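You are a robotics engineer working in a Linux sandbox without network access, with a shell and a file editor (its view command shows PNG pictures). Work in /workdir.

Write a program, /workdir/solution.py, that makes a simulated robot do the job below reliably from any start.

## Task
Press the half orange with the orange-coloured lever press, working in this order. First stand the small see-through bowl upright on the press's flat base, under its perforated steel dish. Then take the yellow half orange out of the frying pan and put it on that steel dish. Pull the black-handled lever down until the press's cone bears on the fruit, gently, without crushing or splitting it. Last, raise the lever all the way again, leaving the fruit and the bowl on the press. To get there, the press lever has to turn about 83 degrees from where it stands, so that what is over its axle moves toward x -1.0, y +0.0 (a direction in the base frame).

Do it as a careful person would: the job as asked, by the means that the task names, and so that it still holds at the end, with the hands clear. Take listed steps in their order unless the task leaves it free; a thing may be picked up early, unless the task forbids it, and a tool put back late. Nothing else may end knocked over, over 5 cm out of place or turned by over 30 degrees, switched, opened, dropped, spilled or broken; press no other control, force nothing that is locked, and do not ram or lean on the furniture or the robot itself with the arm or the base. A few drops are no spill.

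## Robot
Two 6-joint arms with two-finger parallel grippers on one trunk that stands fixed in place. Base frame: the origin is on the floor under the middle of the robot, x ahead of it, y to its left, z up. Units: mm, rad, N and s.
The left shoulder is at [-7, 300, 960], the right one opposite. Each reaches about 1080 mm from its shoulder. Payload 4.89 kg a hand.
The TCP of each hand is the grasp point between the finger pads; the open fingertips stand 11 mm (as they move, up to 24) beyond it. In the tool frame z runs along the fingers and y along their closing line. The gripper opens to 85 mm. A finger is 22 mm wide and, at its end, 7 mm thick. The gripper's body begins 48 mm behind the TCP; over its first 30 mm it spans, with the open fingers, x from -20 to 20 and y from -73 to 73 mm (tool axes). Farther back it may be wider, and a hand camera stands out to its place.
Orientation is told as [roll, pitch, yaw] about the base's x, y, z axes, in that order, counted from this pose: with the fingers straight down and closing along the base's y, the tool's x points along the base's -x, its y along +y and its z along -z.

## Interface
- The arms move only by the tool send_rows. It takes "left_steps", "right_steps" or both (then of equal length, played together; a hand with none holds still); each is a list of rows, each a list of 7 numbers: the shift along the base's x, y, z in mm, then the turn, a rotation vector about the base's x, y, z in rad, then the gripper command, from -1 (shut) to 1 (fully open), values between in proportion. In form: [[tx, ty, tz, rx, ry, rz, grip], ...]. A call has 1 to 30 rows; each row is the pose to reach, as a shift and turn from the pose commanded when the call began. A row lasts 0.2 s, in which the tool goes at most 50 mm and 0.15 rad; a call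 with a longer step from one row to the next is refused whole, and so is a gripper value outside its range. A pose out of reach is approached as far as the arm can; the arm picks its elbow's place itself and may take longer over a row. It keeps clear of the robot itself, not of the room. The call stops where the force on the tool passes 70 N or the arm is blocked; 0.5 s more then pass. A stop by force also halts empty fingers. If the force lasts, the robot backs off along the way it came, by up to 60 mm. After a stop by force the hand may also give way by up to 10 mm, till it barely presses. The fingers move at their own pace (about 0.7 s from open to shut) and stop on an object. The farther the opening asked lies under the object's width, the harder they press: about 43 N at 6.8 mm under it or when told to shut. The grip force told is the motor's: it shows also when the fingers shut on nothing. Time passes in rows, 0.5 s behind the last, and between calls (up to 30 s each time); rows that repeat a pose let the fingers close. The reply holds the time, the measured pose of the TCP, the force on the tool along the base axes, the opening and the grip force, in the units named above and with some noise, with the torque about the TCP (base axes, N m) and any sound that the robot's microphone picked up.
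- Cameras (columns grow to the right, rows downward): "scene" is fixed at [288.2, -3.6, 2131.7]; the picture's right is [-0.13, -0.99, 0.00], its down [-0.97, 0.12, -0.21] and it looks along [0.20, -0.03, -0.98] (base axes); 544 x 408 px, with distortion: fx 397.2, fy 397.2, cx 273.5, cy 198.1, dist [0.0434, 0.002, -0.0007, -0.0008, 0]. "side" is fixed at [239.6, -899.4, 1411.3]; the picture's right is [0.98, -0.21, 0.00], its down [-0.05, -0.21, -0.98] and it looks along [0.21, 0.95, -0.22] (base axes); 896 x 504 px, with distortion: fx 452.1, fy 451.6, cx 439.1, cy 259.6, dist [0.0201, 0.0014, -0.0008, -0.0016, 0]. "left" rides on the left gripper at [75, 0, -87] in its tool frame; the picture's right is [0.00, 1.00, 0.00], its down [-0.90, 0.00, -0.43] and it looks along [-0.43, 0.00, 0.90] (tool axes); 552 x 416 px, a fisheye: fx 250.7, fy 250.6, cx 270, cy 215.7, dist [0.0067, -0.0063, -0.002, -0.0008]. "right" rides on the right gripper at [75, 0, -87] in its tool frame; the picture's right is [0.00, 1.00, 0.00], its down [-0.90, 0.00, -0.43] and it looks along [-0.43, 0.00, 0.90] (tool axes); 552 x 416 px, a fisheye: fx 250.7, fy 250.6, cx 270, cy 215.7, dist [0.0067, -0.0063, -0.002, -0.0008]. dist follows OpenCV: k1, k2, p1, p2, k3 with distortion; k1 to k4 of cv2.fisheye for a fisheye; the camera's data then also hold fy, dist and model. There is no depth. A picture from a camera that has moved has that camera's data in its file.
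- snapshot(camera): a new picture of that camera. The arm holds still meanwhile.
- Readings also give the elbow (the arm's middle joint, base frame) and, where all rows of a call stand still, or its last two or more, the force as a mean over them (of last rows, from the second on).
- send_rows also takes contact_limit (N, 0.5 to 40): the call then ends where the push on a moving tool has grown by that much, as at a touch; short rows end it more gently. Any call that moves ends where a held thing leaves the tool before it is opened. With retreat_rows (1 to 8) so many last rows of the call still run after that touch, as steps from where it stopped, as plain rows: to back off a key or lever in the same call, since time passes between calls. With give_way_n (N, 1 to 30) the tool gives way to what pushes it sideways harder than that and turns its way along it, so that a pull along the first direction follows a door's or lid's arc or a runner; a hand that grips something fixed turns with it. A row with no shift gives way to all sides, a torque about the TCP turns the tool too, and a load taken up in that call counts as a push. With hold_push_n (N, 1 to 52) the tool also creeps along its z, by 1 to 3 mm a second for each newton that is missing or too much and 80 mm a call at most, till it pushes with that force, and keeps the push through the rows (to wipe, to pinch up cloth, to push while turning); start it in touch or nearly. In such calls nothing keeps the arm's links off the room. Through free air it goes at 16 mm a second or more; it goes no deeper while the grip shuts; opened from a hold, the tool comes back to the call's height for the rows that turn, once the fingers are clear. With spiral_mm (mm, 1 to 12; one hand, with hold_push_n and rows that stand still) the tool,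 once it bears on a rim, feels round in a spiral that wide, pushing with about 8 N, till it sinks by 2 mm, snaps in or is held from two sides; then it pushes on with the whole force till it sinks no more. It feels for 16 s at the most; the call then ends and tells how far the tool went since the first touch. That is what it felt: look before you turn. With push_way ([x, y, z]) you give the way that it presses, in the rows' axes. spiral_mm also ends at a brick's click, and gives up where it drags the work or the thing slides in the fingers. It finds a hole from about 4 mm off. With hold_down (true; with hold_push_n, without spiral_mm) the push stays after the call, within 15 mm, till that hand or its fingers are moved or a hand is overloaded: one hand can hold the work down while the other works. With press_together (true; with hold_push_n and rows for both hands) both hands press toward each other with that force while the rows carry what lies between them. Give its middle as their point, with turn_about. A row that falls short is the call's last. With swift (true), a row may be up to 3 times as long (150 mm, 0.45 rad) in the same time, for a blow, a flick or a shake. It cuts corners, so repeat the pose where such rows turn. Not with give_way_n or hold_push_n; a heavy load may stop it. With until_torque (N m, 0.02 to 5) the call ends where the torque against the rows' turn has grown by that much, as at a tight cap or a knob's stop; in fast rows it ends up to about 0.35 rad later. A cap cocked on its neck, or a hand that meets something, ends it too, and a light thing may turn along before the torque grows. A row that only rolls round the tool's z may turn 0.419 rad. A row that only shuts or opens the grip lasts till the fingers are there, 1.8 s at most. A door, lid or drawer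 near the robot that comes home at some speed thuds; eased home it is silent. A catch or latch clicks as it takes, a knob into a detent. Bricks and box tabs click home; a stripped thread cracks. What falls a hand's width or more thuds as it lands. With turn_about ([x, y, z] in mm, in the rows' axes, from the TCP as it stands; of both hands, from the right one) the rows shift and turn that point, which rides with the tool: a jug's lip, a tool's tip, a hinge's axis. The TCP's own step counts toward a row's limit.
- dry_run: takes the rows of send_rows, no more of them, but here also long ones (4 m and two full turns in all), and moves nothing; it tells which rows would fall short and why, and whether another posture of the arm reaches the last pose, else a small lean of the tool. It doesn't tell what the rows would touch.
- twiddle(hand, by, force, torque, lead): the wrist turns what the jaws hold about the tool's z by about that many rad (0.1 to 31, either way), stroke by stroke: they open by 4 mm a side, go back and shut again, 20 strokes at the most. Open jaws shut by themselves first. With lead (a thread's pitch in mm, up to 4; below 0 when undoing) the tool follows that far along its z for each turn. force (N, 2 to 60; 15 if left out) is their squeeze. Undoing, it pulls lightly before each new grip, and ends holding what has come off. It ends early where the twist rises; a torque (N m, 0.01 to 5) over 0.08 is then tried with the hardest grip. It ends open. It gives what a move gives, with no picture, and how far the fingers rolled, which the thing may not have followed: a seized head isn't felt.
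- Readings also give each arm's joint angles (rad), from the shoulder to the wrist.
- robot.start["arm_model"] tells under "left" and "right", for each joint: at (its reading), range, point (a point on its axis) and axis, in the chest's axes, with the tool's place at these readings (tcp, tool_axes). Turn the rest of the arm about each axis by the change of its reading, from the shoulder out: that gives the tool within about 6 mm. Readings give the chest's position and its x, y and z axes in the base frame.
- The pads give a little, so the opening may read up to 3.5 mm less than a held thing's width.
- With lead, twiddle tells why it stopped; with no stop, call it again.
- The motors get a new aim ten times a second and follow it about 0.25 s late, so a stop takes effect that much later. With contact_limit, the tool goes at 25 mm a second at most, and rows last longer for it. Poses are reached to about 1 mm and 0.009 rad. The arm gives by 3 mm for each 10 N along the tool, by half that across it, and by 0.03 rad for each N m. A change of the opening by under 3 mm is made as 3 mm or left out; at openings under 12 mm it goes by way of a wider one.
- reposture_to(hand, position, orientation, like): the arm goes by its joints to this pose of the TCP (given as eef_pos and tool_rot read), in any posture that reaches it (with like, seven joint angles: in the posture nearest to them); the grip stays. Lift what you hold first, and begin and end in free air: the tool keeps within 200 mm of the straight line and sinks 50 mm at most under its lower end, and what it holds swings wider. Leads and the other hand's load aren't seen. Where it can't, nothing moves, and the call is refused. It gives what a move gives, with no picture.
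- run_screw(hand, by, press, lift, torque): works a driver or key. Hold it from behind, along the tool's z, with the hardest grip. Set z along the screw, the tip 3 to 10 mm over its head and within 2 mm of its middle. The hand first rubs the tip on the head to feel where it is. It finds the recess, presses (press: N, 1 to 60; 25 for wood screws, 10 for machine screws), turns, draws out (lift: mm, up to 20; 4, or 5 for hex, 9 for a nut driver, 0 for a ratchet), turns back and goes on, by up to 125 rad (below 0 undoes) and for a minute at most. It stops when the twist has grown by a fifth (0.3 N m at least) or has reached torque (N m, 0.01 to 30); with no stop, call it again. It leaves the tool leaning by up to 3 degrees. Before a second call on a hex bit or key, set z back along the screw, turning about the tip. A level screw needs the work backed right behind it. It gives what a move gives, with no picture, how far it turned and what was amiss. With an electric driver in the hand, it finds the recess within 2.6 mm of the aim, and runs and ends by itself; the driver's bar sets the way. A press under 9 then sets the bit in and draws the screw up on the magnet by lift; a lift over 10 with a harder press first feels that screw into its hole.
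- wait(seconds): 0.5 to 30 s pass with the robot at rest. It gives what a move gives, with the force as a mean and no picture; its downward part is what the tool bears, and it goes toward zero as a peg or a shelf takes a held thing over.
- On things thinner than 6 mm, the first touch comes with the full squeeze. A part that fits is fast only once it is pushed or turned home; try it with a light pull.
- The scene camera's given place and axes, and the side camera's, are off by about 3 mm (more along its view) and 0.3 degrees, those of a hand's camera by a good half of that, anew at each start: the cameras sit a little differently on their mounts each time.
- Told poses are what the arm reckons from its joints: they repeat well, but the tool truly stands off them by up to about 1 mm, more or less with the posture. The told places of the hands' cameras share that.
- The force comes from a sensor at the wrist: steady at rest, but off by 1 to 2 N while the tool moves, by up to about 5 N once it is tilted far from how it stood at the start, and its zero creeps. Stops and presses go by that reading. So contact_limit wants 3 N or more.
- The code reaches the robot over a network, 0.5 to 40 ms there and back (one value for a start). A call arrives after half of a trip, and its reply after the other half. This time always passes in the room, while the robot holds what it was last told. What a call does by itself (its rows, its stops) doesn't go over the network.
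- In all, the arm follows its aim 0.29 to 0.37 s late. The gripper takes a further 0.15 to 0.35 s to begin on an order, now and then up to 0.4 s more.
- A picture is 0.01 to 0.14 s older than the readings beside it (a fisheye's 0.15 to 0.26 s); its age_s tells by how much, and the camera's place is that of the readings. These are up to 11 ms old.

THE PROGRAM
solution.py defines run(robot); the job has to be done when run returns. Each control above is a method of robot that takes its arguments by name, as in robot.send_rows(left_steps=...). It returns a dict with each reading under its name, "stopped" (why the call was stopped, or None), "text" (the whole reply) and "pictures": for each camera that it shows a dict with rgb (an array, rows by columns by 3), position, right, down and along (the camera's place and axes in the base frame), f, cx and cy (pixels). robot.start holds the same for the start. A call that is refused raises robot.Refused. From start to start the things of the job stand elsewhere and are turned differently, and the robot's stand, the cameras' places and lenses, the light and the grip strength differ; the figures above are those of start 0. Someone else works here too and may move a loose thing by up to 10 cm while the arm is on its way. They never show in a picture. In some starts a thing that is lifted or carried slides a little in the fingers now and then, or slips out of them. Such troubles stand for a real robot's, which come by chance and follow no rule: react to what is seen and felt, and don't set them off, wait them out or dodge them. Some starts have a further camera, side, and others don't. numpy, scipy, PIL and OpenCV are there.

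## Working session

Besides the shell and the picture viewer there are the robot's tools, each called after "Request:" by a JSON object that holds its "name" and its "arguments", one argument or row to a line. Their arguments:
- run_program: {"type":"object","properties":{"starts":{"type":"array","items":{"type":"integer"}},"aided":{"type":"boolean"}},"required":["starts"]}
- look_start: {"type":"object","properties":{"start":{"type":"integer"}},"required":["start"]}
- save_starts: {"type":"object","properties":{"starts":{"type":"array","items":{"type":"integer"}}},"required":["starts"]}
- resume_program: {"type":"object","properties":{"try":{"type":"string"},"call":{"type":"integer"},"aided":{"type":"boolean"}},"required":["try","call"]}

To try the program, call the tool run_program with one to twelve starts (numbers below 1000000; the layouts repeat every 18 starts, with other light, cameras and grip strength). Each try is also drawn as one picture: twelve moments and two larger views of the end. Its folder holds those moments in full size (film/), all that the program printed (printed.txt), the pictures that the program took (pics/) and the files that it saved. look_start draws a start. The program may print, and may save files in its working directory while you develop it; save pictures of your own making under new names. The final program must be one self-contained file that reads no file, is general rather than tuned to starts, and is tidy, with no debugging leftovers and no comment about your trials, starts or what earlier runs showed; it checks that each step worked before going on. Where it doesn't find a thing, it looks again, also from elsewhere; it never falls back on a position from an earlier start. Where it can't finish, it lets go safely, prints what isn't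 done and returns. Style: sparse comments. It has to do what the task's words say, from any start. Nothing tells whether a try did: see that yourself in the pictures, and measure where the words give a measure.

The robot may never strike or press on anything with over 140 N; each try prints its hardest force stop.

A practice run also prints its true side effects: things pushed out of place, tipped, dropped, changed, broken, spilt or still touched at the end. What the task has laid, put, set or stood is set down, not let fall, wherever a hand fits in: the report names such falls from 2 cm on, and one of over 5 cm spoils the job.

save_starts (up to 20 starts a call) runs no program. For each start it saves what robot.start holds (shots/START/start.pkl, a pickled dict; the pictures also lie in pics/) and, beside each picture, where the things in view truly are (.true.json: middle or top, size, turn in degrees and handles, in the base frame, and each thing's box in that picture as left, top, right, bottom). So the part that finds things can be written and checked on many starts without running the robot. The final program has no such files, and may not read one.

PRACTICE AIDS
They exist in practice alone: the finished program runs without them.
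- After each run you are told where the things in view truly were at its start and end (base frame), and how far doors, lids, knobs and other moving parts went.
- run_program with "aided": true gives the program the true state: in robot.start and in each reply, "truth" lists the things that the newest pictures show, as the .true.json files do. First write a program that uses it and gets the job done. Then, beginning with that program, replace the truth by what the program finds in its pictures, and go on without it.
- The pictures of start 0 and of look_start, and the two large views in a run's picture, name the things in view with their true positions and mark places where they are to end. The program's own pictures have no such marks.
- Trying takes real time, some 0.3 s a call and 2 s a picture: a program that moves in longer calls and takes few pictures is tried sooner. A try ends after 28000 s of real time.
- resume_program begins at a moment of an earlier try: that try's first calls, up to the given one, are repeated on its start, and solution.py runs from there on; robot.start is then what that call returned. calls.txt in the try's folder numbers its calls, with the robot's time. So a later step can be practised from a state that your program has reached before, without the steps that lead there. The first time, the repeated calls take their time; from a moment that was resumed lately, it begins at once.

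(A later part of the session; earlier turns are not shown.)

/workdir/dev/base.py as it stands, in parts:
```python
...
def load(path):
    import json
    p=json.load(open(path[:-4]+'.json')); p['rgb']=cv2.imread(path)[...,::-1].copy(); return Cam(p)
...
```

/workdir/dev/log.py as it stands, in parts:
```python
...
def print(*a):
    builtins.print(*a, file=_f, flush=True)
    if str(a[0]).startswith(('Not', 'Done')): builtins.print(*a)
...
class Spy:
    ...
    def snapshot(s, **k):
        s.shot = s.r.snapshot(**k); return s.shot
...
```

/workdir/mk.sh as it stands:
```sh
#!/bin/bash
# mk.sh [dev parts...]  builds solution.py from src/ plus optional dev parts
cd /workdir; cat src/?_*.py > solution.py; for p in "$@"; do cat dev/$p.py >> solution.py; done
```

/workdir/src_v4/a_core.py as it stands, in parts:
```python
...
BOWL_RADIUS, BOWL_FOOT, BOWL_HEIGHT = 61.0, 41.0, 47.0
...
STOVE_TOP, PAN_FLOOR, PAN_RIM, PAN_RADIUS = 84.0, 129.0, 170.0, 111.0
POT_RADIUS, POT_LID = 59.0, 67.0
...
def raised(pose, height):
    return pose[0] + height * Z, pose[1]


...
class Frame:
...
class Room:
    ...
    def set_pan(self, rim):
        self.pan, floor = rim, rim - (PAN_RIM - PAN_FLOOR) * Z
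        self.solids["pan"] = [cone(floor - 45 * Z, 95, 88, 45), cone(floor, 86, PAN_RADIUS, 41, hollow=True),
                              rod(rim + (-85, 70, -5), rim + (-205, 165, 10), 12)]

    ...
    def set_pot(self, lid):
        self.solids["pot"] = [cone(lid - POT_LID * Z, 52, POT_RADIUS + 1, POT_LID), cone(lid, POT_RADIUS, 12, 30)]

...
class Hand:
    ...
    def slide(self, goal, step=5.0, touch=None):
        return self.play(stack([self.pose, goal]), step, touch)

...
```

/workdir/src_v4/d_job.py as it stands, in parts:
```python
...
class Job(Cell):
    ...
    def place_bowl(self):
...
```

View /tmp/s309.png

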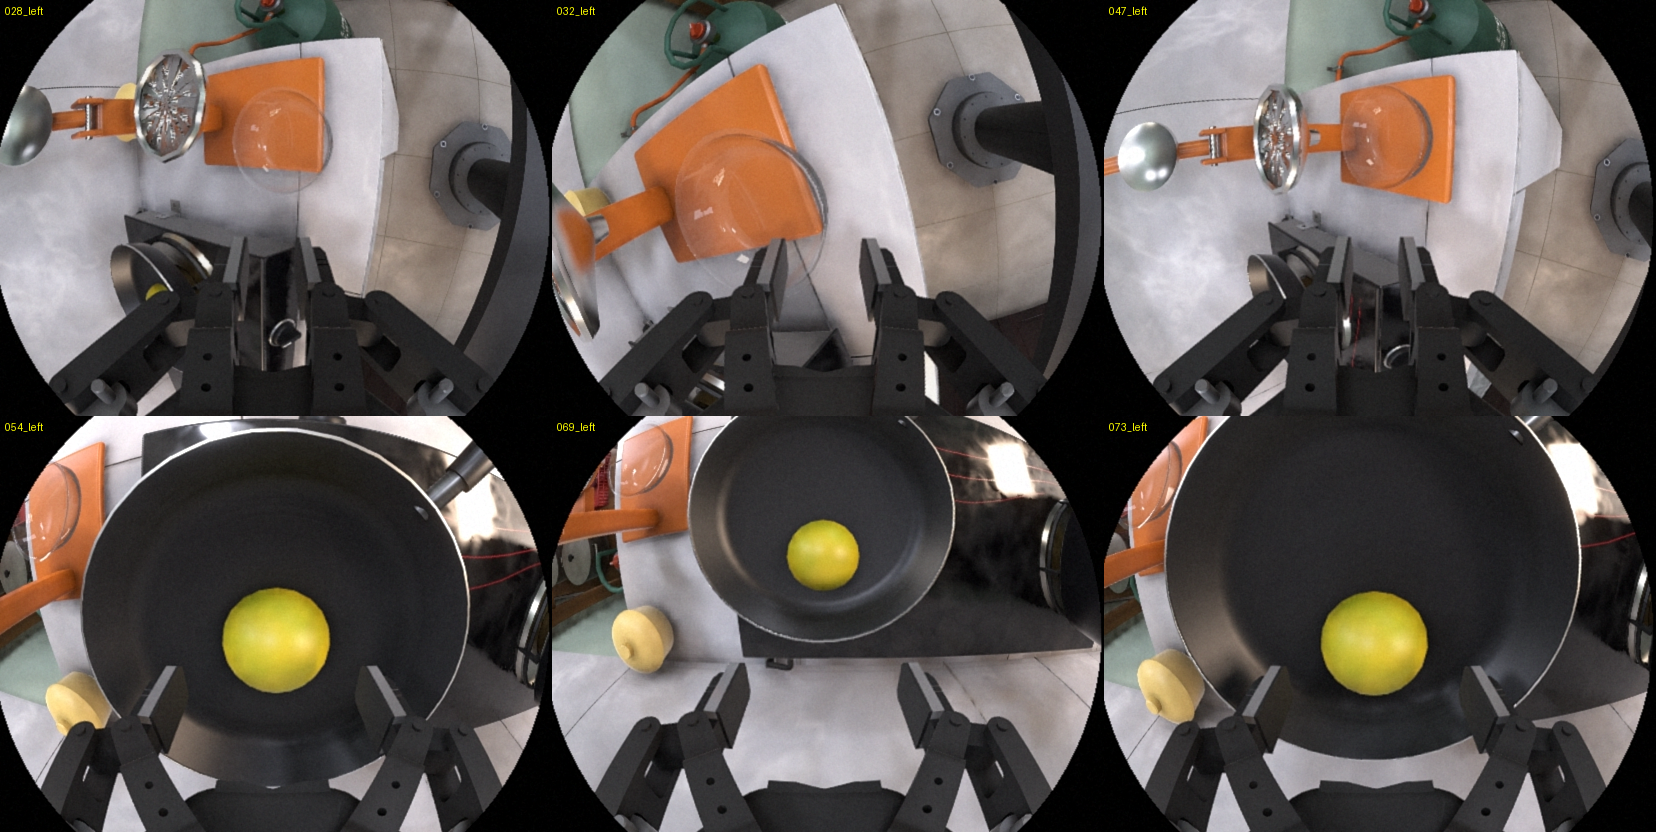

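```bash
cd /workdir && cat dev/log.py | head -70; cat rep.py | head -50; ./mk.sh log
```

```text
# ---- development logging
import pickle, time
np.set_printoptions(suppress=True, precision=1, linewidth=200)
LOG = []; CELL = []
import builtins
_f = open('log.txt', 'w')
def print(*a):
    builtins.print(*a, file=_f, flush=True)
    if str(a[0]).startswith(('Not', 'Done')): builtins.print(*a)
def _T(reading): return {t['name']: t for t in reading.get('truth', [])}
_snap, _send, _plan, _init = Cell.snap, Hand.send, Hand.plan, Cell.__init__
class Spy:
    def __init__(s, robot): s.r = robot
    def __getattr__(s, k): return getattr(s.r, k)
    def snapshot(s, **k):
        s.shot = s.r.snapshot(**k); return s.shot
def init(self, robot):
    CELL.append(self); _init(self, Spy(robot))
def snap(self, camera):
    import inspect
    v = _snap(self, camera); T = _T(self.robot.shot); who = inspect.stack()[1].function
    if who == 'look_at': who = inspect.stack()[3].function
    p = dict(v.picture); rgb = p.pop('rgb')
    LOG.append(dict(pic=p, png=cv2.imencode('.png', rgb)[1], truth=T, who=who, camera=camera, frame=(self.frame.origin, self.frame.yaw), pose=(self.hand if camera == 'left' else self.helper).pose,
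                    width=self.reading.get(camera + '_width'), clock=self.reading['clock']))
    pickle.dump(LOG, open('log.pkl', 'wb'))
    if 'press dish' in T and len(LOG) in (3, 4): print('  FRAME', self.frame.origin, np.degrees(self.frame.yaw), 'dish in it', self.frame.from_base(np.array(T['press dish']['top'])))
    print('  SNAP', len(LOG) - 1, camera, who, *[f"{n[:6]} {self.frame.from_base(np.array(T[n]['centre']))} t{T[n]['tilt']}" for n in ('clear bowl', 'orange half') if n in T], T.get('press lever', {}).get('now', ''))
    if who in ('carry_fruit',) and 'orange half' in T: print('  HELD', (self.frame.from_base(np.array(T['orange half']['centre'])) - self.hand.pose[0]) @ self.hand.pose[1], T['orange half']['tilt'])
    return v
def send(self, rows, **o):
    import inspect
    s = _send(self, rows, **o); who = '<'.join(f.function for f in inspect.stack()[1:5] if f.function not in ('play', 'run', '<module>'))
    print(self.read('eef_pos') and '', f"{self.cell.reading['clock']:.0f}", self.name[0], who, np.size(rows) // 6, self.pose[0], 'w', self.read('width'), self.read('gripper_force'), 'F', self.force, (s or '')[28:70])
    return s
def plan(self, start, goal, via=(), wish=None):
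    t = time.time(); path = _plan(self, start, goal, via, wish)
    print('  PLAN', goal[0], 'NONE' if path is None else f'{self.clearance(path).min():.1f} mid {self.clearance(path)[len(path[0])//5:-len(path[0])//5].min():.1f} len {len(path[0])*5} top {path[0][:,2].max():.0f}', f'{time.time()-t:.1f}s'); return path
Cell.snap, Hand.send, Hand.plan, Cell.__init__ = snap, send, plan, init
def _wrap(name):
    f = globals()[name]
    def g(*a):
        t = time.time(); r = f(*a); print('  SEE', name[4:], np.degrees(r).round(1) if name == 'see_lever' and r is not None else r, f'{time.time()-t:.1f}s'); return r
    globals()[name] = g
for _n in ('see_bowl', 'see_fruit', 'see_upturned_fruit', 'see_held_fruit', 'see_pan', 'see_pot', 'see_lever'): _wrap(_n)
import sys,re,glob
# rep.py RUN : notable events of each try
for d in sorted(glob.glob(f'runs/{sys.argv[1]}_*'),key=lambda s:int(s.split('start')[1])):
    txt=open(d+'/log.txt').read(); last={}; who=''
    n=lambda p:len(re.findall(p,txt))
    print('==',d[5:],'bowl looks',n('left find_bowl'),'reach',n('left reach_bowl'),'| fruit looks',n('left find_fruit'),'take',n('left take_fruit'),'pinch',n('grip<pinch'),'| lever',n('slide<take_lever'),n(' swing<lower'),'|',*re.findall(r'HELD (.*)',txt),'z',*re.findall(r'dish in it .* ([\d.]+) *\]',txt)[:1])
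    for l in txt.splitlines():
        note=''
        if 'SNAP' in l:
            who=l[:32].strip()
            for k,v,t in re.findall(r'(clear|orange) +\[([^\]]*)\] t(\d+)',l):
                v=[float(x) for x in v.split()]
                if k in last and 'survey' not in last[k][1] and sum((a-b)**2 for a,b in zip(v,last[k][0]))>36 and not re.search('carry|release',l) and not (abs(v[0]+5)<15 and abs(v[1])<10): note+=f' MOVED {k} {last[k][0]}->{v} t{t}'
                last[k]=v,who
            if note: print('  ',who,note)
        elif 'SEE' in l:
            if 'None' in l and 'pan' not in l: print('  ',who,l)
        elif 'held thing' in l or 'NONE' in l or 'Not' in l or ('PLAN' in l and float(l.split('mid ')[1].split()[0])<0) or (re.search(r'\): |: the',l) and not re.search('slide<(release|take_fruit)|swing',l)): print('  ',l[:130].rstrip())
```

Request:
{"name": "run_program", "arguments": {
  "starts": [309,302],
  "aided": true
}}

```text
start 309: the program ran to its end; ended at 227 s after 90 calls; force stops 0; side effects: none; picture: runs/064_start309/film.png
truly, at the start (base frame, mm): clear bowl middle [763.0, -4.0, 883.0], turned 2.0 degrees; press foot top [535.0, -110.0, 874.0], turned -90.0 degrees; orange half middle [650.0, 165.0, 1005.0], turned 0.0 degrees; press dish top [540.0, -110.0, 1032.0], turned -90.0 degrees; press lever middle [627.0, -110.0, 1221.0], turned to 95.0 degrees (shut 0.0, open 95.0); ginger root middle [663.0, -239.0, 1574.0], turned 60.0 degrees; steel plate middle [700.0, -250.0, 1570.0], turned 0.0 degrees; yellow-rimmed sieve middle [700.0, -284.0, 1610.0], turned -90.0 degrees
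truly, at the end (base frame, mm): clear bowl middle [526.0, -107.0, 897.0], turned -37.0 degrees; press foot top [535.0, -110.0, 874.0], turned -90.0 degrees; orange half middle [537.0, -109.0, 1048.0], turned -42.0 degrees; press dish top [540.0, -110.0, 1032.0], turned -90.0 degrees; press lever middle [627.0, -110.0, 1221.0], turned to 95.0 degrees (shut 0.0, open 95.0); citrus press middle [555.0, -110.0, 976.0], turned -90.0 degrees; frying pan middle [595.0, 211.0, 1016.0], turned 141.0 degrees; right stove knob middle [475.0, 205.0, 911.0], turned to 0.0 degrees (shut 0.0, open 160.0); salt bowl lid middle [822.0, -145.0, 939.0], turned 0.0 degrees; salt bowl middle [822.0, -145.0, 891.0], turned 0.0 degrees
truly, parts that move: press lever turns from 0 (shut) to 95 (open) degrees: 95 at the start, 9.1 to 95 on the way, 95 at the end; right stove knob turns from 0 (shut) to 160 (open) degrees: 0 at the start, 0 to 0 on the way, 0 at the end

start 302: the program ran to its end; ended at 224 s after 89 calls; force stops 0; side effects: none; picture: runs/064_start302/film.png
truly, at the start (base frame, mm): clear bowl middle [805.0, -72.0, 883.0], turned 0.0 degrees; press foot top [535.0, -160.0, 874.0], turned -90.0 degrees; orange half middle [650.0, 115.0, 1005.0], turned 0.0 degrees; press dish top [540.0, -160.0, 1032.0], turned -90.0 degrees; press lever middle [627.0, -160.0, 1221.0], turned to 95.0 degrees (shut 0.0, open 95.0); steel plate middle [700.0, -300.0, 1570.0], turned 0.0 degrees; yellow-rimmed sieve middle [700.0, -334.0, 1610.0], turned -90.0 degrees
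truly, at the end (base frame, mm): clear bowl middle [528.0, -160.0, 897.0], turned -34.0 degrees; press foot top [535.0, -160.0, 874.0], turned -90.0 degrees; orange half middle [536.0, -160.0, 1048.0], turned -39.0 degrees; press dish top [540.0, -160.0, 1032.0], turned -90.0 degrees; press lever middle [627.0, -160.0, 1221.0], turned to 95.0 degrees (shut 0.0, open 95.0); citrus press middle [555.0, -160.0, 976.0], turned -90.0 degrees; frying pan middle [594.0, 163.0, 1016.0], turned 141.0 degrees; right stove knob middle [475.0, 155.0, 911.0], turned to 0.0 degrees (shut 0.0, open 160.0); salt bowl lid middle [822.0, -195.0, 939.0], turned 0.0 degrees; salt bowl middle [822.0, -195.0, 891.0], turned 0.0 degrees
truly, parts that move: press lever turns from 0 (shut) to 95 (open) degrees: 95 at the start, 9.1 to 95 on the way, 95 at the end; right stove knob turns from 0 (shut) to 160 (open) degrees: 0 at the start, 0 to 0 on the way, 0 at the end
```

```bash
cd /workdir && cat > solution.py <<'E'
def run(robot):
    s = robot.start
    print("stopped:", s.get("stopped"))
    print({k: s[k] for k in ("left_eef_pos", "left_tool_rot", "left_contact_force", "left_width", "left_gripper_force") if k in s})
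    for cam in ("left", "right"):
        r = robot.snapshot(camera=cam)
        print(cam, [(t["name"], t.get("centre"), t.get("tilt")) for t in r.get("truth", []) if t["name"] in ("clear bowl", "orange half", "frying pan")])
E
```

```text
(no output)
```

Request:
{"name": "resume_program", "arguments": {
  "try": "063_start309",
  "call": 15,
  "aided": true
}}

```text
start 309: the program ran to its end; ended at 45 s after 2 calls; force stops 0; side effects: clear bowl is still touched; picture: runs/065_start309/film.png
truly, at the start (base frame, mm): clear bowl middle [763.0, -4.0, 883.0], turned 2.0 degrees; press foot top [535.0, -110.0, 874.0], turned -90.0 degrees; orange half middle [650.0, 165.0, 1005.0], turned 0.0 degrees; press dish top [540.0, -110.0, 1032.0], turned -90.0 degrees; press lever middle [627.0, -110.0, 1221.0], turned to 95.0 degrees (shut 0.0, open 95.0); ginger root middle [663.0, -239.0, 1574.0], turned 60.0 degrees; steel plate middle [700.0, -250.0, 1570.0], turned 0.0 degrees; yellow-rimmed sieve middle [700.0, -284.0, 1610.0], turned -90.0 degrees
truly, at the end (base frame, mm): clear bowl middle [505.0, -72.0, 903.0], turned -17.0 degrees; press foot top [535.0, -110.0, 874.0], turned -90.0 degrees; orange half middle [650.0, 165.0, 1005.0], turned 0.0 degrees; press dish top [540.0, -110.0, 1032.0], turned -90.0 degrees; press lever middle [627.0, -110.0, 1221.0], turned to 95.0 degrees (shut 0.0, open 95.0); citrus press middle [555.0, -110.0, 976.0], turned -90.0 degrees; right stove knob middle [475.0, 205.0, 911.0], turned to 0.0 degrees (shut 0.0, open 160.0); frying pan middle [592.0, 212.0, 1016.0], turned 141.0 degrees; salt bowl lid middle [822.0, -145.0, 939.0], turned 0.0 degrees; salt bowl middle [822.0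, -145.0, 891.0], turned 0.0 degrees
truly, parts that move: press lever turns from 0 (shut) to 95 (open) degrees: 95 at the start, 95 to 95 on the way, 95 at the end; right stove knob turns from 0 (shut) to 160 (open) degrees: 0 at the start, 0 to 0 on the way, 0 at the end
stopped: stopped in row 13 (left hand): the held thing left the tool; the commanded pose is now the measured one
{'left_eef_pos': [442.8, -67.4, 938.8], 'left_tool_rot': [-0.345, 0.082, 1.211], 'left_contact_force': [-0.3, 0.1, 1.2], 'left_width': 0.0, 'left_gripper_force': 15.9}
left [('clear bowl', [505.0, -72.0, 903.0], 8), ('orange half', [650.0, 165.0, 1005.0], 0), ('frying pan', [592.0, 212.0, 1016.0], 0)]
right [('clear bowl', [505.0, -72.0, 903.0], 8), ('orange half', [650.0, 165.0, 1005.0], 0), ('frying pan', [592.0, 212.0, 1016.0], 0)]
```

Request:
{"name": "resume_program", "arguments": {
  "try": "063_start309",
  "call": 46,
  "aided": true
}}

```text
start 309: the program ran to its end; ended at 102 s after 2 calls; force stops 0; side effects: none; picture: runs/066_start309/film.png
truly, at the start (base frame, mm): clear bowl middle [763.0, -4.0, 883.0], turned 2.0 degrees; press foot top [535.0, -110.0, 874.0], turned -90.0 degrees; orange half middle [650.0, 165.0, 1005.0], turned 0.0 degrees; press dish top [540.0, -110.0, 1032.0], turned -90.0 degrees; press lever middle [627.0, -110.0, 1221.0], turned to 95.0 degrees (shut 0.0, open 95.0); ginger root middle [663.0, -239.0, 1574.0], turned 60.0 degrees; steel plate middle [700.0, -250.0, 1570.0], turned 0.0 degrees; yellow-rimmed sieve middle [700.0, -284.0, 1610.0], turned -90.0 degrees
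truly, at the end (base frame, mm): clear bowl middle [550.0, 3.0, 901.0], turned -10.0 degrees; press foot top [535.0, -110.0, 874.0], turned -90.0 degrees; orange half middle [649.0, 163.0, 1005.0], turned -1.0 degrees; press dish top [540.0, -110.0, 1032.0], turned -90.0 degrees; press lever middle [627.0, -110.0, 1221.0], turned to 95.0 degrees (shut 0.0, open 95.0); frying pan middle [592.0, 211.0, 1016.0], turned 140.0 degrees; right stove knob middle [475.0, 205.0, 911.0], turned to 0.0 degrees (shut 0.0, open 160.0); citrus press middle [555.0, -110.0, 976.0], turned -90.0 degrees; black pot middle [655.0, 592.0, 1044.0], turned 55.0 degrees; glass pot lid middle [655.0, 592.0, 1123.0], turned 0.0 degrees; salt bowl lid middle [822.0, -145.0, 939.0], turned 0.0 degrees; salt bowl middle [822.0, -145.0, 891.0], turned 0.0 degrees
truly, parts that move: press lever turns from 0 (shut) to 95 (open) degrees: 95 at the start, 95 to 95 on the way, 95 at the end; right stove knob turns from 0 (shut) to 160 (open) degrees: 0 at the start, 0 to 0 on the way, 0 at the end; big red cooker switch turns from 0 (shut) to 22 (open) degrees: 0 at the start, 0 to 0 on the way, 0 at the end; small red socket switch turns from 0 (shut) to 22 (open) degrees: 0 at the start, 0 to 0 on the way, 0 at the end
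stopped: None
{'left_eef_pos': [685.6, 217.8, 1038.9], 'left_tool_rot': [0.046, -0.038, 0.136], 'left_contact_force': [0.6, -0.9, 0.9], 'left_width': 68.4, 'left_gripper_force': 0.2}
left [('clear bowl', [550.0, 3.0, 901.0], 16), ('orange half', [649.0, 163.0, 1005.0], 0), ('frying pan', [592.0, 211.0, 1016.0], 0)]
right [('clear bowl', [550.0, 3.0, 901.0], 16), ('orange half', [649.0, 163.0, 1005.0], 0), ('frying pan', [592.0, 211.0, 1016.0], 0)]
```

Request:
{"name": "resume_program", "arguments": {
  "try": "063_start302",
  "call": 38,
  "aided": true
}}

```text
start 302: the program ran to its end; ended at 100 s after 2 calls; force stops 0; side effects: none; picture: runs/067_start302/film.png
truly, at the start (base frame, mm): clear bowl middle [805.0, -72.0, 883.0], turned 0.0 degrees; press foot top [535.0, -160.0, 874.0], turned -90.0 degrees; orange half middle [650.0, 115.0, 1005.0], turned 0.0 degrees; press dish top [540.0, -160.0, 1032.0], turned -90.0 degrees; press lever middle [627.0, -160.0, 1221.0], turned to 95.0 degrees (shut 0.0, open 95.0); steel plate middle [700.0, -300.0, 1570.0], turned 0.0 degrees; yellow-rimmed sieve middle [700.0, -334.0, 1610.0], turned -90.0 degrees
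truly, at the end (base frame, mm): clear bowl middle [530.0, -158.0, 897.0], turned -33.0 degrees; press foot top [535.0, -160.0, 874.0], turned -90.0 degrees; orange half middle [714.0, 117.0, 1005.0], turned -1.0 degrees; press dish top [540.0, -160.0, 1032.0], turned -90.0 degrees; press lever middle [627.0, -160.0, 1221.0], turned to 95.0 degrees (shut 0.0, open 95.0); frying pan middle [604.0, 158.0, 1016.0], turned 142.0 degrees; citrus press middle [555.0, -160.0, 976.0], turned -90.0 degrees; right stove knob middle [475.0, 155.0, 911.0], turned to 0.0 degrees (shut 0.0, open 160.0); salt bowl lid middle [822.0, -195.0, 939.0], turned 0.0 degrees; salt bowl middle [822.0, -195.0, 891.0], turned 0.0 degrees; black pot middle [655.0, 542.0, 1044.0], turned 55.0 degrees; glass pot lid middle [655.0, 542.0, 1123.0], turned 0.0 degrees
truly, parts that move: press lever turns from 0 (shut) to 95 (open) degrees: 95 at the start, 95 to 95 on the way, 95 at the end; right stove knob turns from 0 (shut) to 160 (open) degrees: 0 at the start, 0 to 0 on the way, 0 at the end
stopped: None
{'left_eef_pos': [724.9, 116.9, 1015.4], 'left_tool_rot': [0.0, -0.665, -0.001], 'left_contact_force': [0.9, 0.9, 3.0], 'left_width': 76.4, 'left_gripper_force': 0.0}
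left [('clear bowl', [530.0, -158.0, 897.0], 0), ('orange half', [714.0, 117.0, 1005.0], 0), ('frying pan', [604.0, 158.0, 1016.0], 0)]
right [('clear bowl', [530.0, -158.0, 897.0], 0), ('orange half', [714.0, 117.0, 1005.0], 0), ('frying pan', [604.0, 158.0, 1016.0], 0)]
```

```bash
cd /workdir && ls dev shots | head -80; grep -l "start.pkl" dev/*.py
```

```text
dev:
base.py
bowl_data.py
callof.py
data.py
e1.py
e10.py
e11.py
e2.py
e3.py
e4.py
e5.py
e6.py
e7.py
e8.py
e9.py
ex1.py
ex2.py
ex3.py
ex4.py
gexp.py
gtab.py
kin.py
log.py
old_job.py
pinches.py
s1.py
s2.py
s3.py
s4.py
s5.py
stub.py
t_fruit2.py
t_fruit3.py
t_fruit4.py
t_plan.py
t_plan2.py
t_prop.py
t_route.py
t_self.py
t_self2.py
t_up.py
t_up2.py
t_up3.py
t_up4.py
world.py

shots:
0
1
10
11
12
13
14
15
16
17
2
3
4
5
6
7
8
9
dev/s1.py
dev/s2.py
dev/s4.py
dev/s5.py
dev/t_plan.py
dev/t_route.py
dev/t_self.py
dev/t_self2.py
dev/t_up.py
```

View /workdir/runs/066_start309/film.png

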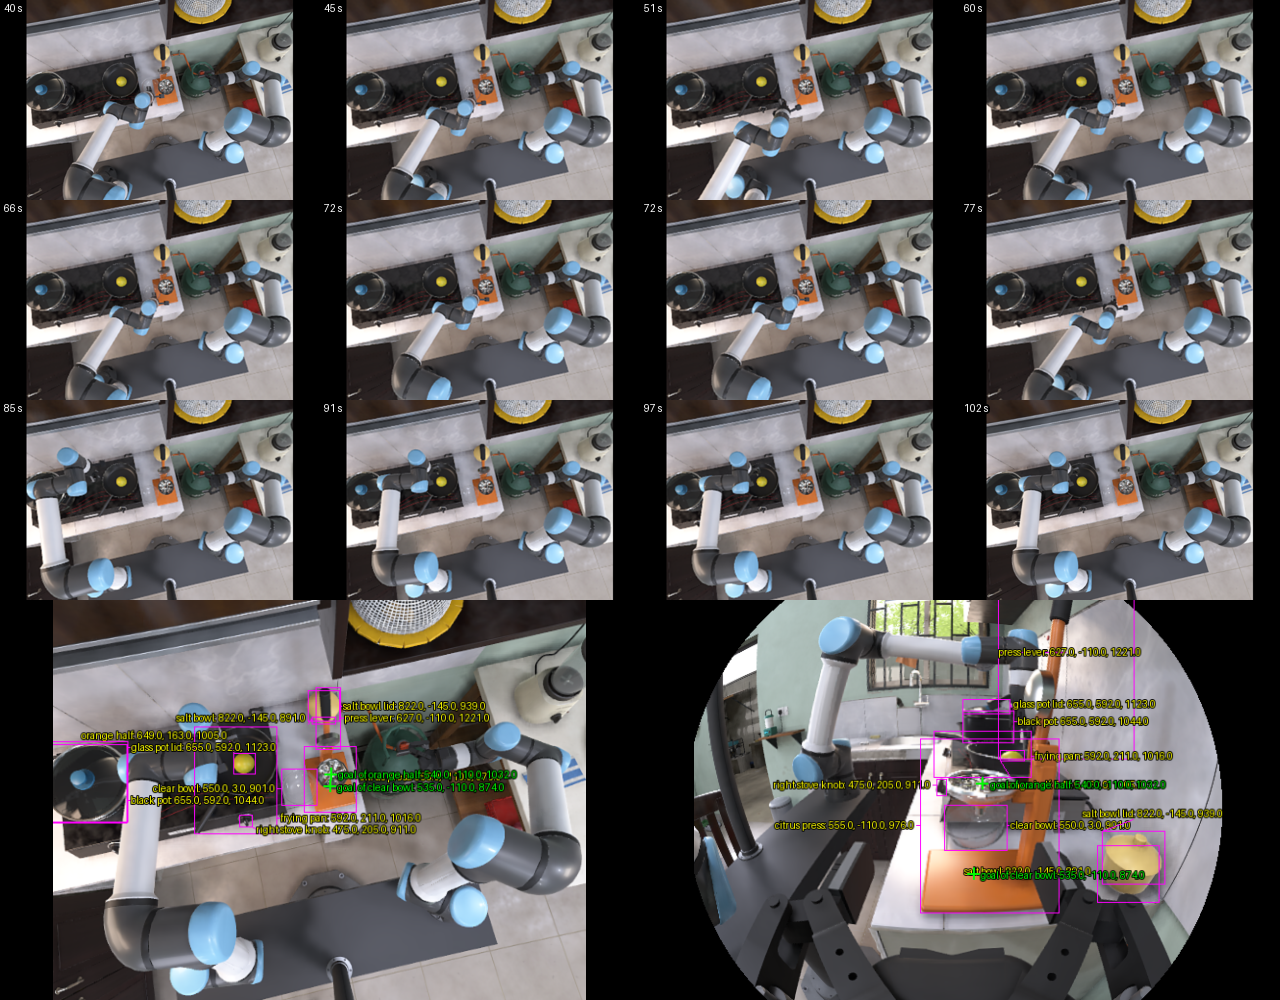

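```bash
cd /workdir && cat dev/e7.py; cat > dev/e12.py <<'E'


# ---- resume overlay: bowl step from a replayed state
def run(robot):
    first = pickle.load(open('/workdir/shots/3/start.pkl', 'rb'))
    for k in ('arm_model', 'chest position'):
        robot.start.setdefault(k, first[k])
    job = Job(robot)
    job.frame = Frame((540.0, -110.0, 860.0), 0.0)
    job.room.set_pot(np.array([282.0, -35.0, POT_LID]))
    job.room.set_pan(np.array([110.0, 275.0, PAN_RIM]))
    job.bowl = np.array([20.0, 100.0, BOWL_HEIGHT])
    job.hand.slide(raised(job.hand.pose, 100))
    try:
        job.place_bowl()
        print("Done", job.bowl)
    except Unfinished as e:
        print("Not done", e)
E
./mk.sh log e12
```

```text
import zlib
TRIG = {'up75': lambda p: p[:, 2] > 75, 'up100': lambda p: p[:, 2] > 100, 'x0': lambda p: p[:, 0] < 0, 'x-25': lambda p: p[:, 0] < -25, 'x-45': lambda p: p[:, 0] < -45,
        'x-60': lambda p: p[:, 0] < -60, 'x-72': lambda p: p[:, 0] < -72, 'x-82': lambda p: p[:, 0] < -82, 'y65': lambda p: (p[:, 1] < 65) & (p[:, 0] < 0), 'x-35': lambda p: p[:, 0] < -35}
DROP = []
def play(self, path, step, touch=None, pace=1.0):
    if not len(self.load) or not DROP: return _play(self, path, step, touch, pace)
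    p, r = resample(path, 3); hit = np.flatnonzero(TRIG[DROP[0]](p))
    if not len(hit): return _play(self, path, step, touch, pace)
    if hit[0] > 1 and not _play(self, (p[:hit[0]], r[:hit[0]]), step, touch, pace): return False
    self.grip(22); self.grip(0); state(self, 'dropped ' + DROP.pop())
    return False
def state(h, t):
    h.cell.snap('right'); o = _T(h.cell.robot.shot).get('clear bowl')
    builtins.print(t, f"{h.cell.reading['clock']:.0f}s", o and (h.cell.frame.from_base(np.array(o['centre'])).round(), o['tilt']))
_play, Hand.play = Hand.play, play
def run(robot):
    DROP.append(list(TRIG)[zlib.crc32(str(robot.start['pictures']['scene']['position']).encode()) % len(TRIG)])
    j = Job(robot); j.survey()
    try: j.place_bowl()
    except Unfinished as e: builtins.print('UNFINISHED', e)
    state(j.hand, 'end')
```

Request:
{"name": "resume_program", "arguments": {
  "try": "063_start309",
  "call": 46,
  "aided": true
}}

```text
start 309: the program ran to its end; ended at 189 s after 41 calls; force stops 0; side effects: none; picture: runs/068_start309/film.png
truly, at the start (base frame, mm): clear bowl middle [763.0, -4.0, 883.0], turned 2.0 degrees; press foot top [535.0, -110.0, 874.0], turned -90.0 degrees; orange half middle [650.0, 165.0, 1005.0], turned 0.0 degrees; press dish top [540.0, -110.0, 1032.0], turned -90.0 degrees; press lever middle [627.0, -110.0, 1221.0], turned to 95.0 degrees (shut 0.0, open 95.0); ginger root middle [663.0, -239.0, 1574.0], turned 60.0 degrees; steel plate middle [700.0, -250.0, 1570.0], turned 0.0 degrees; yellow-rimmed sieve middle [700.0, -284.0, 1610.0], turned -90.0 degrees
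truly, at the end (base frame, mm): clear bowl middle [525.0, -112.0, 897.0], turned -12.0 degrees; press foot top [535.0, -110.0, 874.0], turned -90.0 degrees; orange half middle [649.0, 163.0, 1005.0], turned -1.0 degrees; press dish top [540.0, -110.0, 1032.0], turned -90.0 degrees; press lever middle [627.0, -110.0, 1221.0], turned to 95.0 degrees (shut 0.0, open 95.0); citrus press middle [555.0, -110.0, 976.0], turned -90.0 degrees; right stove knob middle [475.0, 205.0, 911.0], turned to 0.0 degrees (shut 0.0, open 160.0); frying pan middle [592.0, 211.0, 1016.0], turned 140.0 degrees; salt bowl lid middle [822.0, -145.0, 939.0], turned 0.0 degrees; salt bowl middle [822.0, -145.0, 891.0], turned 0.0 degrees
truly, parts that move: press lever turns from 0 (shut) to 95 (open) degrees: 95 at the start, 95 to 95 on the way, 95 at the end; right stove knob turns from 0 (shut) to 160 (open) degrees: 0 at the start, 0 to 0 on the way, 0 at the end; big red cooker switch turns from 0 (shut) to 22 (open) degrees: 0 at the start, 0 to 0 on the way, 0 at the end
Done [-18.7  -3.8  61. ]
```

```bash
cd /workdir && cut -c1-190 runs/068_start309/log.txt; ./mk.sh log e10; cat dev/e10.py
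```

```text
 106 l slide 22 [145.3 327.7 278.7] w 68.4 0.0 F [ 0.2 -1.  -0.3] 
  PLAN [ 53.9 161.3 237.7] 44.6 mid 60.4 len 245 top 279 0.0s
 109 l follow<move<look_at 10 [ 54.5 161.4 237.8] w 68.4 0.1 F [0.1 0.1 0.4] 
  SNAP 0 left find_bowl clear  [ 10. 113.  41.] t16 orange [109. 273. 145.] t0 95.0
  SEE bowl [  6. 113.  47.] 0.6s
 112 l grip<place_bowl 3 [ 54.4 161.3 237.9] w 38.4 0.0 F [0.4 0.5 0.8] 
  PLAN [-94.3  32.1  73. ] 1.7 mid 17.7 len 135 top 94 0.1s
  PLAN [-65.8 125.6  91.3] 29.6 mid 33.3 len 245 top 238 0.0s
 114 l follow<move<reach_bowl 10 [-65.6 125.9  91.5] w 38.4 0.0 F [0.7 0.  0.7] 
  SNAP 1 left reach_bowl clear  [ 10. 113.  41.] t16 orange [109. 273. 145.] t0 95.0
  SEE bowl [  8.1 118.7  47. ] 0.6s
 118 l take_bowl<place_bowl 12 [-51.3 128.9  42.2] w 38.4 0.0 F [ 0.4 -0.4  0.2] 
 120 l grip<take_bowl<place_bowl 3 [-51.1 125.6  47.3] w 9.1 20.6 F [ 0.1 -5.5  6.4] 
 122 l slide<carry_bowl<place_bowl 5 [-51.2 122.9  53.2] w 7.2 20.7 F [ 1.8 -8.3  1.9] : the force on the tool changed by as much
 123 l slide<release_bowl<place_bowl 11 [-51.6 122.4  51.8] w 7.2 20.9 F [ 2.1 -4.5  1.7] : the force on the tool changed by as much
 126 l grip<release_bowl<place_bowl 3 [-51.5 121.9  52.2] w 23.9 0.0 F [ 0.6 -0.9  0.7] 
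  PLAN [-78.5 126.8 109.9] 9.2 mid 10.0 len 155 top 127 0.2s
 129 l follow<move<release_bowl 8 [-73.7 121.8 108.7] w 23.9 0.1 F [ 0.2 -0.7  0.3] 
 131 l follow<move<release_bowl 5 [-78.4 126.8 110.8] w 23.9 0.0 F [ 0.5 -1.1  1.1] 
  PLAN [-12.9 172.  239.3] 33.5 mid 37.9 len 200 top 239 0.0s
 133 l follow<move<look_at 8 [-14.  172.  238.9] w 23.9 0.0 F [ 0.3 -0.5  1. ] 
  FRAME [ 540. -110.  860.] 0.0 dish in it [  0.   0. 172.]
  SNAP 2 left find_bowl clear  [  7. 114.  39.] t4 orange [109. 273. 145.] t0 95.0
  SEE bowl [  5.5 115.1  47. ] 0.6s
 136 l grip<place_bowl 3 [-14.  172.  238.8] w 38.0 0.0 F [ 0.4 -0.6  0.5] 
  PLAN [-94.3  32.1  73. ] -0.4 mid 16.6 len 135 top 94 0.0s
  PLAN [-66.4 127.8  91.3] 29.4 mid 31.3 len 180 top 239 0.0s
 138 l follow<move<reach_bowl 8 [-65.7 127.9  91.7] w 38.0 0.0 F [ 0.1 -0.7  0.1] 
  FRAME [ 540. -110.  860.] 0.0 dish in it [  0.   0. 172.]
  SNAP 3 left reach_bowl clear  [  7. 114.  39.] t4 orange [109. 273. 145.] t0 95.0
  SEE bowl [  9.8 114.1  47. ] 0.7s
 142 l take_bowl<place_bowl 12 [-49.1 124.1  42.6] w 38.0 0.0 F [ 0.  -0.4  0.7] 
 144 l grip<take_bowl<place_bowl 3 [-49.  122.8  44.4] w 8.7 20.8 F [-0.5 -3.3  2.4] 
 146 l slide<carry_bowl<place_bowl 6 [-49.5 119.3  59.5] w 7.6 21.1 F [ 0.7 -0.8  0.4] : the force on the tool changed by as much
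 148 l slide<release_bowl<place_bowl 14 [-49.4 119.1  47.8] w 7.6 20.3 F [ 0.8 -0.7  1.5] : the force on the tool changed by as much
 150 l grip<release_bowl<place_bowl 3 [-49.4 119.1  47.8] w 23.6 0.1 F [ 0.6 -0.6  1. ] 
  PLAN [-76.2 124.1 105.6] 8.9 mid 11.8 len 195 top 132 0.7s
 154 l follow<move<release_bowl 8 [-71.1 117.5 106.1] w 23.6 0.0 F [ 0.1 -0.1 -0.1] 
 155 l follow<move<release_bowl 6 [-76.6 124.  106. ] w 23.6 0.0 F [ 0.  -1.3  1.5] 
  PLAN [-10.5 171.2 239.3] 33.4 mid 37.5 len 200 top 239 0.0s
 158 l follow<move<look_at 8 [-11.  171.7 239.3] w 23.6 0.1 F [-0.2 -0.6 -0.1] 
  SNAP 4 left find_bowl clear  [  5. 109.  31.] t11 orange [109. 273. 145.] t0 95.0
  SEE bowl [  4.8 106.9  47. ] 0.7s
 160 l grip<place_bowl 3 [-11.  171.7 239.4] w 38.8 0.1 F [ 0.  -0.6  0.1] 
  PLAN [-94.3  32.1  73. ] 7.8 mid 21.6 len 125 top 93 0.0s
  PLAN [-66.3 123.9  91.1] 29.4 mid 33.9 len 180 top 239 0.0s
 162 l follow<move<reach_bowl 8 [-66.3 123.4  91.3] w 38.4 0.0 F [ 0.2 -0.4  0.5] 
  SNAP 5 left reach_bowl clear  [  5. 109.  31.] t11 orange [109. 273. 145.] t0 95.0
  SEE bowl [  5.3 110.7  47. ] 0.6s
 166 l take_bowl<place_bowl 12 [-53.2 121.3  42.4] w 38.4 0.0 F [-0.2 -0.4  1.1] 
 168 l grip<take_bowl<place_bowl 3 [-53.2 121.3  42.7] w 6.1 19.3 F [ 0.  -0.6  1.7] 
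 170 l slide<carry_bowl<place_bowl 6 [-53.8 114.2  64.9] w 6.1 19.0 F [0.1 0.  0. ] 
 175 l follow<carry_bowl<place_bowl 14 [-94.7  31.8  72.3] w 6.1 18.6 F [ 0.3 -0.4  0.7] 
 178 l slide<carry_bowl<place_bowl 12 [-67.8  23.3  60.8] w 6.1 19.1 F [-0.7 -0.2  0.6] 
 180 l slide<release_bowl<place_bowl 14 [-67.8  23.2  52.3] w 6.1 19.4 F [ 0.2 -0.3  0.4] : the force on the tool changed by as much
 182 l grip<release_bowl<place_bowl 3 [-67.7  23.1  52.6] w 23.9 0.1 F [-0.1 -0.4  0.9] 
  PLAN [-95.   37.3 107.4] 2.8 mid 2.8 len 120 top 107 0.6s
 186 l follow<move<release_bowl 9 [-101.7   38.5  100.5] w 23.9 0.1 F [ 0.3 -0.4  0.8] 
 187 l follow<move<release_bowl 3 [-94.8  37.1 107.2] w 23.9 0.1 F [-0.1 -0.9  0.9] 
  PLAN [-148.2   64.4  197.7] 30.8 mid 47.6 len 135 top 198 0.0s
 189 l follow<move<look_at 6 [-148.    64.4  198. ] w 23.9 0.0 F [ 0.6 -0.9  0.5] 
  SNAP 6 left find_bowl clear  [-15.  -2.  37.] t0 orange [109. 273. 145.] t0 95.0
  SEE bowl [-18.7  -3.8  61. ] 0.7s
Done [-18.7  -3.8  61. ]
def state(h, t):
    h.cell.snap('left'); o = _T(h.cell.robot.shot).get('orange half')
    builtins.print(t, f"{h.cell.reading['clock']:.0f}s", o and (h.cell.frame.from_base(np.array(o['centre'])).round(), o['tilt']))
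def run(robot):
    j = Job(robot); j.survey(); h = j.hand
    for _ in range(4):
        j.find_fruit()
        if j.take_fruit():
            if j.deepen_grip() and j.lift_fruit(): break
            j.release_fruit()
    az, roll, z = choices(np.radians(range(0, 360, 10)), np.radians([0, 180]), (208, 216, 226, 240))
    G = j.room.pan * (1, 1, 0) + 42 * heading(az) + z[:, None] * Z, turn(az[:, None] * Z) @ turn(np.radians(97) * Y) @ FINGERS_DOWN @ turn(roll[:, None] * Z)
    with h.carrying('fruit', np.array([[0, 0, 6, 30.]])):
        gap = h.clearance(G, 85)
        for i in np.argsort(-np.minimum(gap, 8) + 0.1 * z + 0.5 * norm(turn_between(FINGERS_DOWN, G[1])))[:6]:
            if h.move(pick(G, i), [raised(h.pose, 90), raised(pick(G, i), 50)]): break
    h.grip(85); robot.wait(seconds=2); j.fruit = None
    used = []
    for _ in range(3):
        v = j.look_at(j.room.pan - 20 * Z, 34, 230, used, ('fruit',)); used.append(v.eye)
    state(h, 'dropped')
    try: j.place_fruit()
    except Unfinished as e: builtins.print('UNFINISHED', e)
    state(h, 'end')
```

Request:
{"name": "run_program", "arguments": {
  "starts": [68,64,69,70],
  "aided": true
}}

```text
start 68: the program ran to its end; ended at 121 s after 56 calls; force stops 0; side effects: none; picture: runs/069_start68/film.png
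truly, at the start (base frame, mm): clear bowl middle [805.0, -72.0, 883.0], turned 0.0 degrees; press foot top [535.0, -160.0, 874.0], turned -90.0 degrees; orange half middle [650.0, 115.0, 1005.0], turned 0.0 degrees; press dish top [540.0, -160.0, 1032.0], turned -90.0 degrees; press lever middle [627.0, -160.0, 1221.0], turned to 95.0 degrees (shut 0.0, open 95.0); steel plate middle [700.0, -300.0, 1570.0], turned 0.0 degrees; yellow-rimmed sieve middle [700.0, -334.0, 1610.0], turned -90.0 degrees
truly, at the end (base frame, mm): clear bowl middle [805.0, -72.0, 883.0], turned 0.0 degrees; press foot top [535.0, -160.0, 874.0], turned -90.0 degrees; orange half middle [545.0, -163.0, 1048.0], turned -32.0 degrees; press dish top [540.0, -160.0, 1032.0], turned -90.0 degrees; press lever middle [627.0, -160.0, 1221.0], turned to 95.0 degrees (shut 0.0, open 95.0); citrus press middle [555.0, -160.0, 976.0], turned -90.0 degrees; frying pan middle [593.0, 162.0, 1016.0], turned 141.0 degrees; salt bowl lid middle [822.0, -195.0, 939.0], turned 0.0 degrees; salt bowl middle [822.0, -195.0, 891.0], turned 0.0 degrees; right stove knob middle [475.0, 155.0, 911.0], turned to 0.0 degrees (shut 0.0, open 160.0)
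truly, parts that move: press lever turns from 0 (shut) to 95 (open) degrees: 95 at the start, 95 to 95 on the way, 95 at the end; right stove knob turns from 0 (shut) to 160 (open) degrees: 0 at the start, 0 to 0 on the way, 0 at the end; big red cooker switch turns from 0 (shut) to 22 (open) degrees: 0 at the start, 0 to 0 on the way, 0 at the end
dropped 79s (array([ 54., 299., 146.]), 167)
end 121s (array([  6.,  -2., 188.]), 0)

start 64: the program ran to its end; ended at 125 s after 57 calls; force stops 0; side effects: none; picture: runs/069_start64/film.png
truly, at the start (base frame, mm): clear bowl middle [727.0, -53.0, 883.0], turned 163.0 degrees; press foot top [485.0, -160.0, 874.0], turned -90.0 degrees; orange half middle [600.0, 115.0, 1005.0], turned 0.0 degrees; press dish top [490.0, -160.0, 1032.0], turned -90.0 degrees; press lever middle [577.0, -160.0, 1221.0], turned to 95.0 degrees (shut 0.0, open 95.0); frying pan middle [542.0, 162.0, 1016.0], turned 141.0 degrees; glass pot lid middle [605.0, 542.0, 1123.0], turned 0.0 degrees; black pot middle [605.0, 542.0, 1044.0], turned 55.0 degrees; right stove knob middle [425.0, 155.0, 911.0], turned to 0.0 degrees (shut 0.0, open 160.0); big red cooker switch middle [824.0, 445.0, 1416.0], turned to 0.0 degrees (shut 0.0, open 22.0); small red socket switch middle [824.0, 487.0, 1432.0], turned to 0.0 degrees (shut 0.0, open 22.0)
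truly, at the end (base frame, mm): clear bowl middle [727.0, -53.0, 883.0], turned 163.0 degrees; press foot top [485.0, -160.0, 874.0], turned -90.0 degrees; orange half middle [495.0, -162.0, 1048.0], turned -51.0 degrees; press dish top [490.0, -160.0, 1032.0], turned -90.0 degrees; press lever middle [577.0, -160.0, 1221.0], turned to 95.0 degrees (shut 0.0, open 95.0); citrus press middle [505.0, -160.0, 976.0], turned -90.0 degrees; salt bowl lid middle [772.0, -195.0, 939.0], turned 0.0 degrees; frying pan middle [543.0, 160.0, 1016.0], turned 141.0 degrees; salt bowl middle [772.0, -195.0, 891.0], turned 0.0 degrees; right stove knob middle [425.0, 155.0, 911.0], turned to 0.0 degrees (shut 0.0, open 160.0)
truly, parts that move: press lever turns from 0 (shut) to 95 (open) degrees: 95 at the start, 95 to 95 on the way, 95 at the end; right stove knob turns from 0 (shut) to 160 (open) degrees: 0 at the start, 0 to 0 on the way, 0 at the end; big red cooker switch turns from 0 (shut) to 22 (open) degrees: 0 at the start, 0 to 0 on the way, 0 at the end; small red socket switch turns from 0 (shut) to 22 (open) degrees: 0 at the start, 0 to 0 on the way, 0 at the end
dropped 82s (array([ 60., 292., 148.]), 180)
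end 124s (array([  4.,  -3., 191.]), 0)

start 69: the program ran to its end; ended at 119 s after 55 calls; force stops 0; side effects: orange half tipped; orange half was dropped, not set down; orange half was let fall 10 cm into its place; picture: runs/069_start69/film.png
truly, at the start (base frame, mm): clear bowl middle [905.0, -72.0, 883.0], turned 0.0 degrees; press foot top [635.0, -160.0, 874.0], turned -90.0 degrees; orange half middle [750.0, 115.0, 1005.0], turned 0.0 degrees; press dish top [640.0, -160.0, 1032.0], turned -90.0 degrees; press lever middle [727.0, -160.0, 1221.0], turned to 95.0 degrees (shut 0.0, open 95.0)
truly, at the end (base frame, mm): clear bowl middle [905.0, -72.0, 883.0], turned 0.0 degrees; press foot top [635.0, -160.0, 874.0], turned -90.0 degrees; orange half middle [693.0, 131.0, 1007.0], turned 162.0 degrees; press dish top [640.0, -160.0, 1032.0], turned -90.0 degrees; press lever middle [727.0, -160.0, 1221.0], turned to 95.0 degrees (shut 0.0, open 95.0); citrus press middle [655.0, -160.0, 976.0], turned -90.0 degrees; frying pan middle [697.0, 162.0, 1016.0], turned 142.0 degrees; right stove knob middle [575.0, 155.0, 911.0], turned to 0.0 degrees (shut 0.0, open 160.0); salt bowl lid middle [922.0, -195.0, 939.0], turned 0.0 degrees; salt bowl middle [922.0, -195.0, 891.0], turned 0.0 degrees
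truly, parts that move: press lever turns from 0 (shut) to 95 (open) degrees: 95 at the start, 95 to 95 on the way, 95 at the end; right stove knob turns from 0 (shut) to 160 (open) degrees: 0 at the start, 0 to 0 on the way, 0 at the end; big red cooker switch turns from 0 (shut) to 22 (open) degrees: 0 at the start, 0 to 0 on the way, 0 at the end
dropped 86s (array([ 53., 292., 144.]), 150)
UNFINISHED the fruit is not to be seen
end 118s (array([ 53., 292., 144.]), 150)

start 70: the program ran to its end; ended at 180 s after 94 calls; force stops 0; side effects: none; picture: runs/069_start70/film.png
truly, at the start (base frame, mm): clear bowl middle [905.0, -72.0, 883.0], turned 0.0 degrees; press foot top [635.0, -160.0, 874.0], turned -90.0 degrees; orange half middle [750.0, 115.0, 1005.0], turned 0.0 degrees; press dish top [640.0, -160.0, 1032.0], turned -90.0 degrees; press lever middle [727.0, -160.0, 1221.0], turned to 95.0 degrees (shut 0.0, open 95.0)
truly, at the end (base frame, mm): clear bowl middle [905.0, -72.0, 883.0], turned 0.0 degrees; press foot top [635.0, -160.0, 874.0], turned -90.0 degrees; orange half middle [643.0, -161.0, 1048.0], turned 35.0 degrees; press dish top [640.0, -160.0, 1032.0], turned -90.0 degrees; press lever middle [727.0, -160.0, 1221.0], turned to 95.0 degrees (shut 0.0, open 95.0); citrus press middle [655.0, -160.0, 976.0], turned -90.0 degrees; frying pan middle [693.0, 160.0, 1016.0], turned 141.0 degrees; salt bowl lid middle [922.0, -195.0, 939.0], turned 0.0 degrees; salt bowl middle [922.0, -195.0, 891.0], turned 0.0 degrees; ginger root middle [763.0, -289.0, 1574.0], turned 60.0 degrees; right stove knob middle [575.0, 155.0, 911.0], turned to 0.0 degrees (shut 0.0, open 160.0); steel plate middle [800.0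, -300.0, 1570.0], turned 0.0 degrees
truly, parts that move: press lever turns from 0 (shut) to 95 (open) degrees: 95 at the start, 95 to 95 on the way, 95 at the end; right stove knob turns from 0 (shut) to 160 (open) degrees: 0 at the start, 0 to 0 on the way, 0 at the end; big red cooker switch turns from 0 (shut) to 22 (open) degrees: 0 at the start, 0 to 0 on the way, 0 at the end
dropped 80s (array([ 58., 290., 143.]), 167)
end 180s (array([  3.,  -1., 185.]), 0)
```

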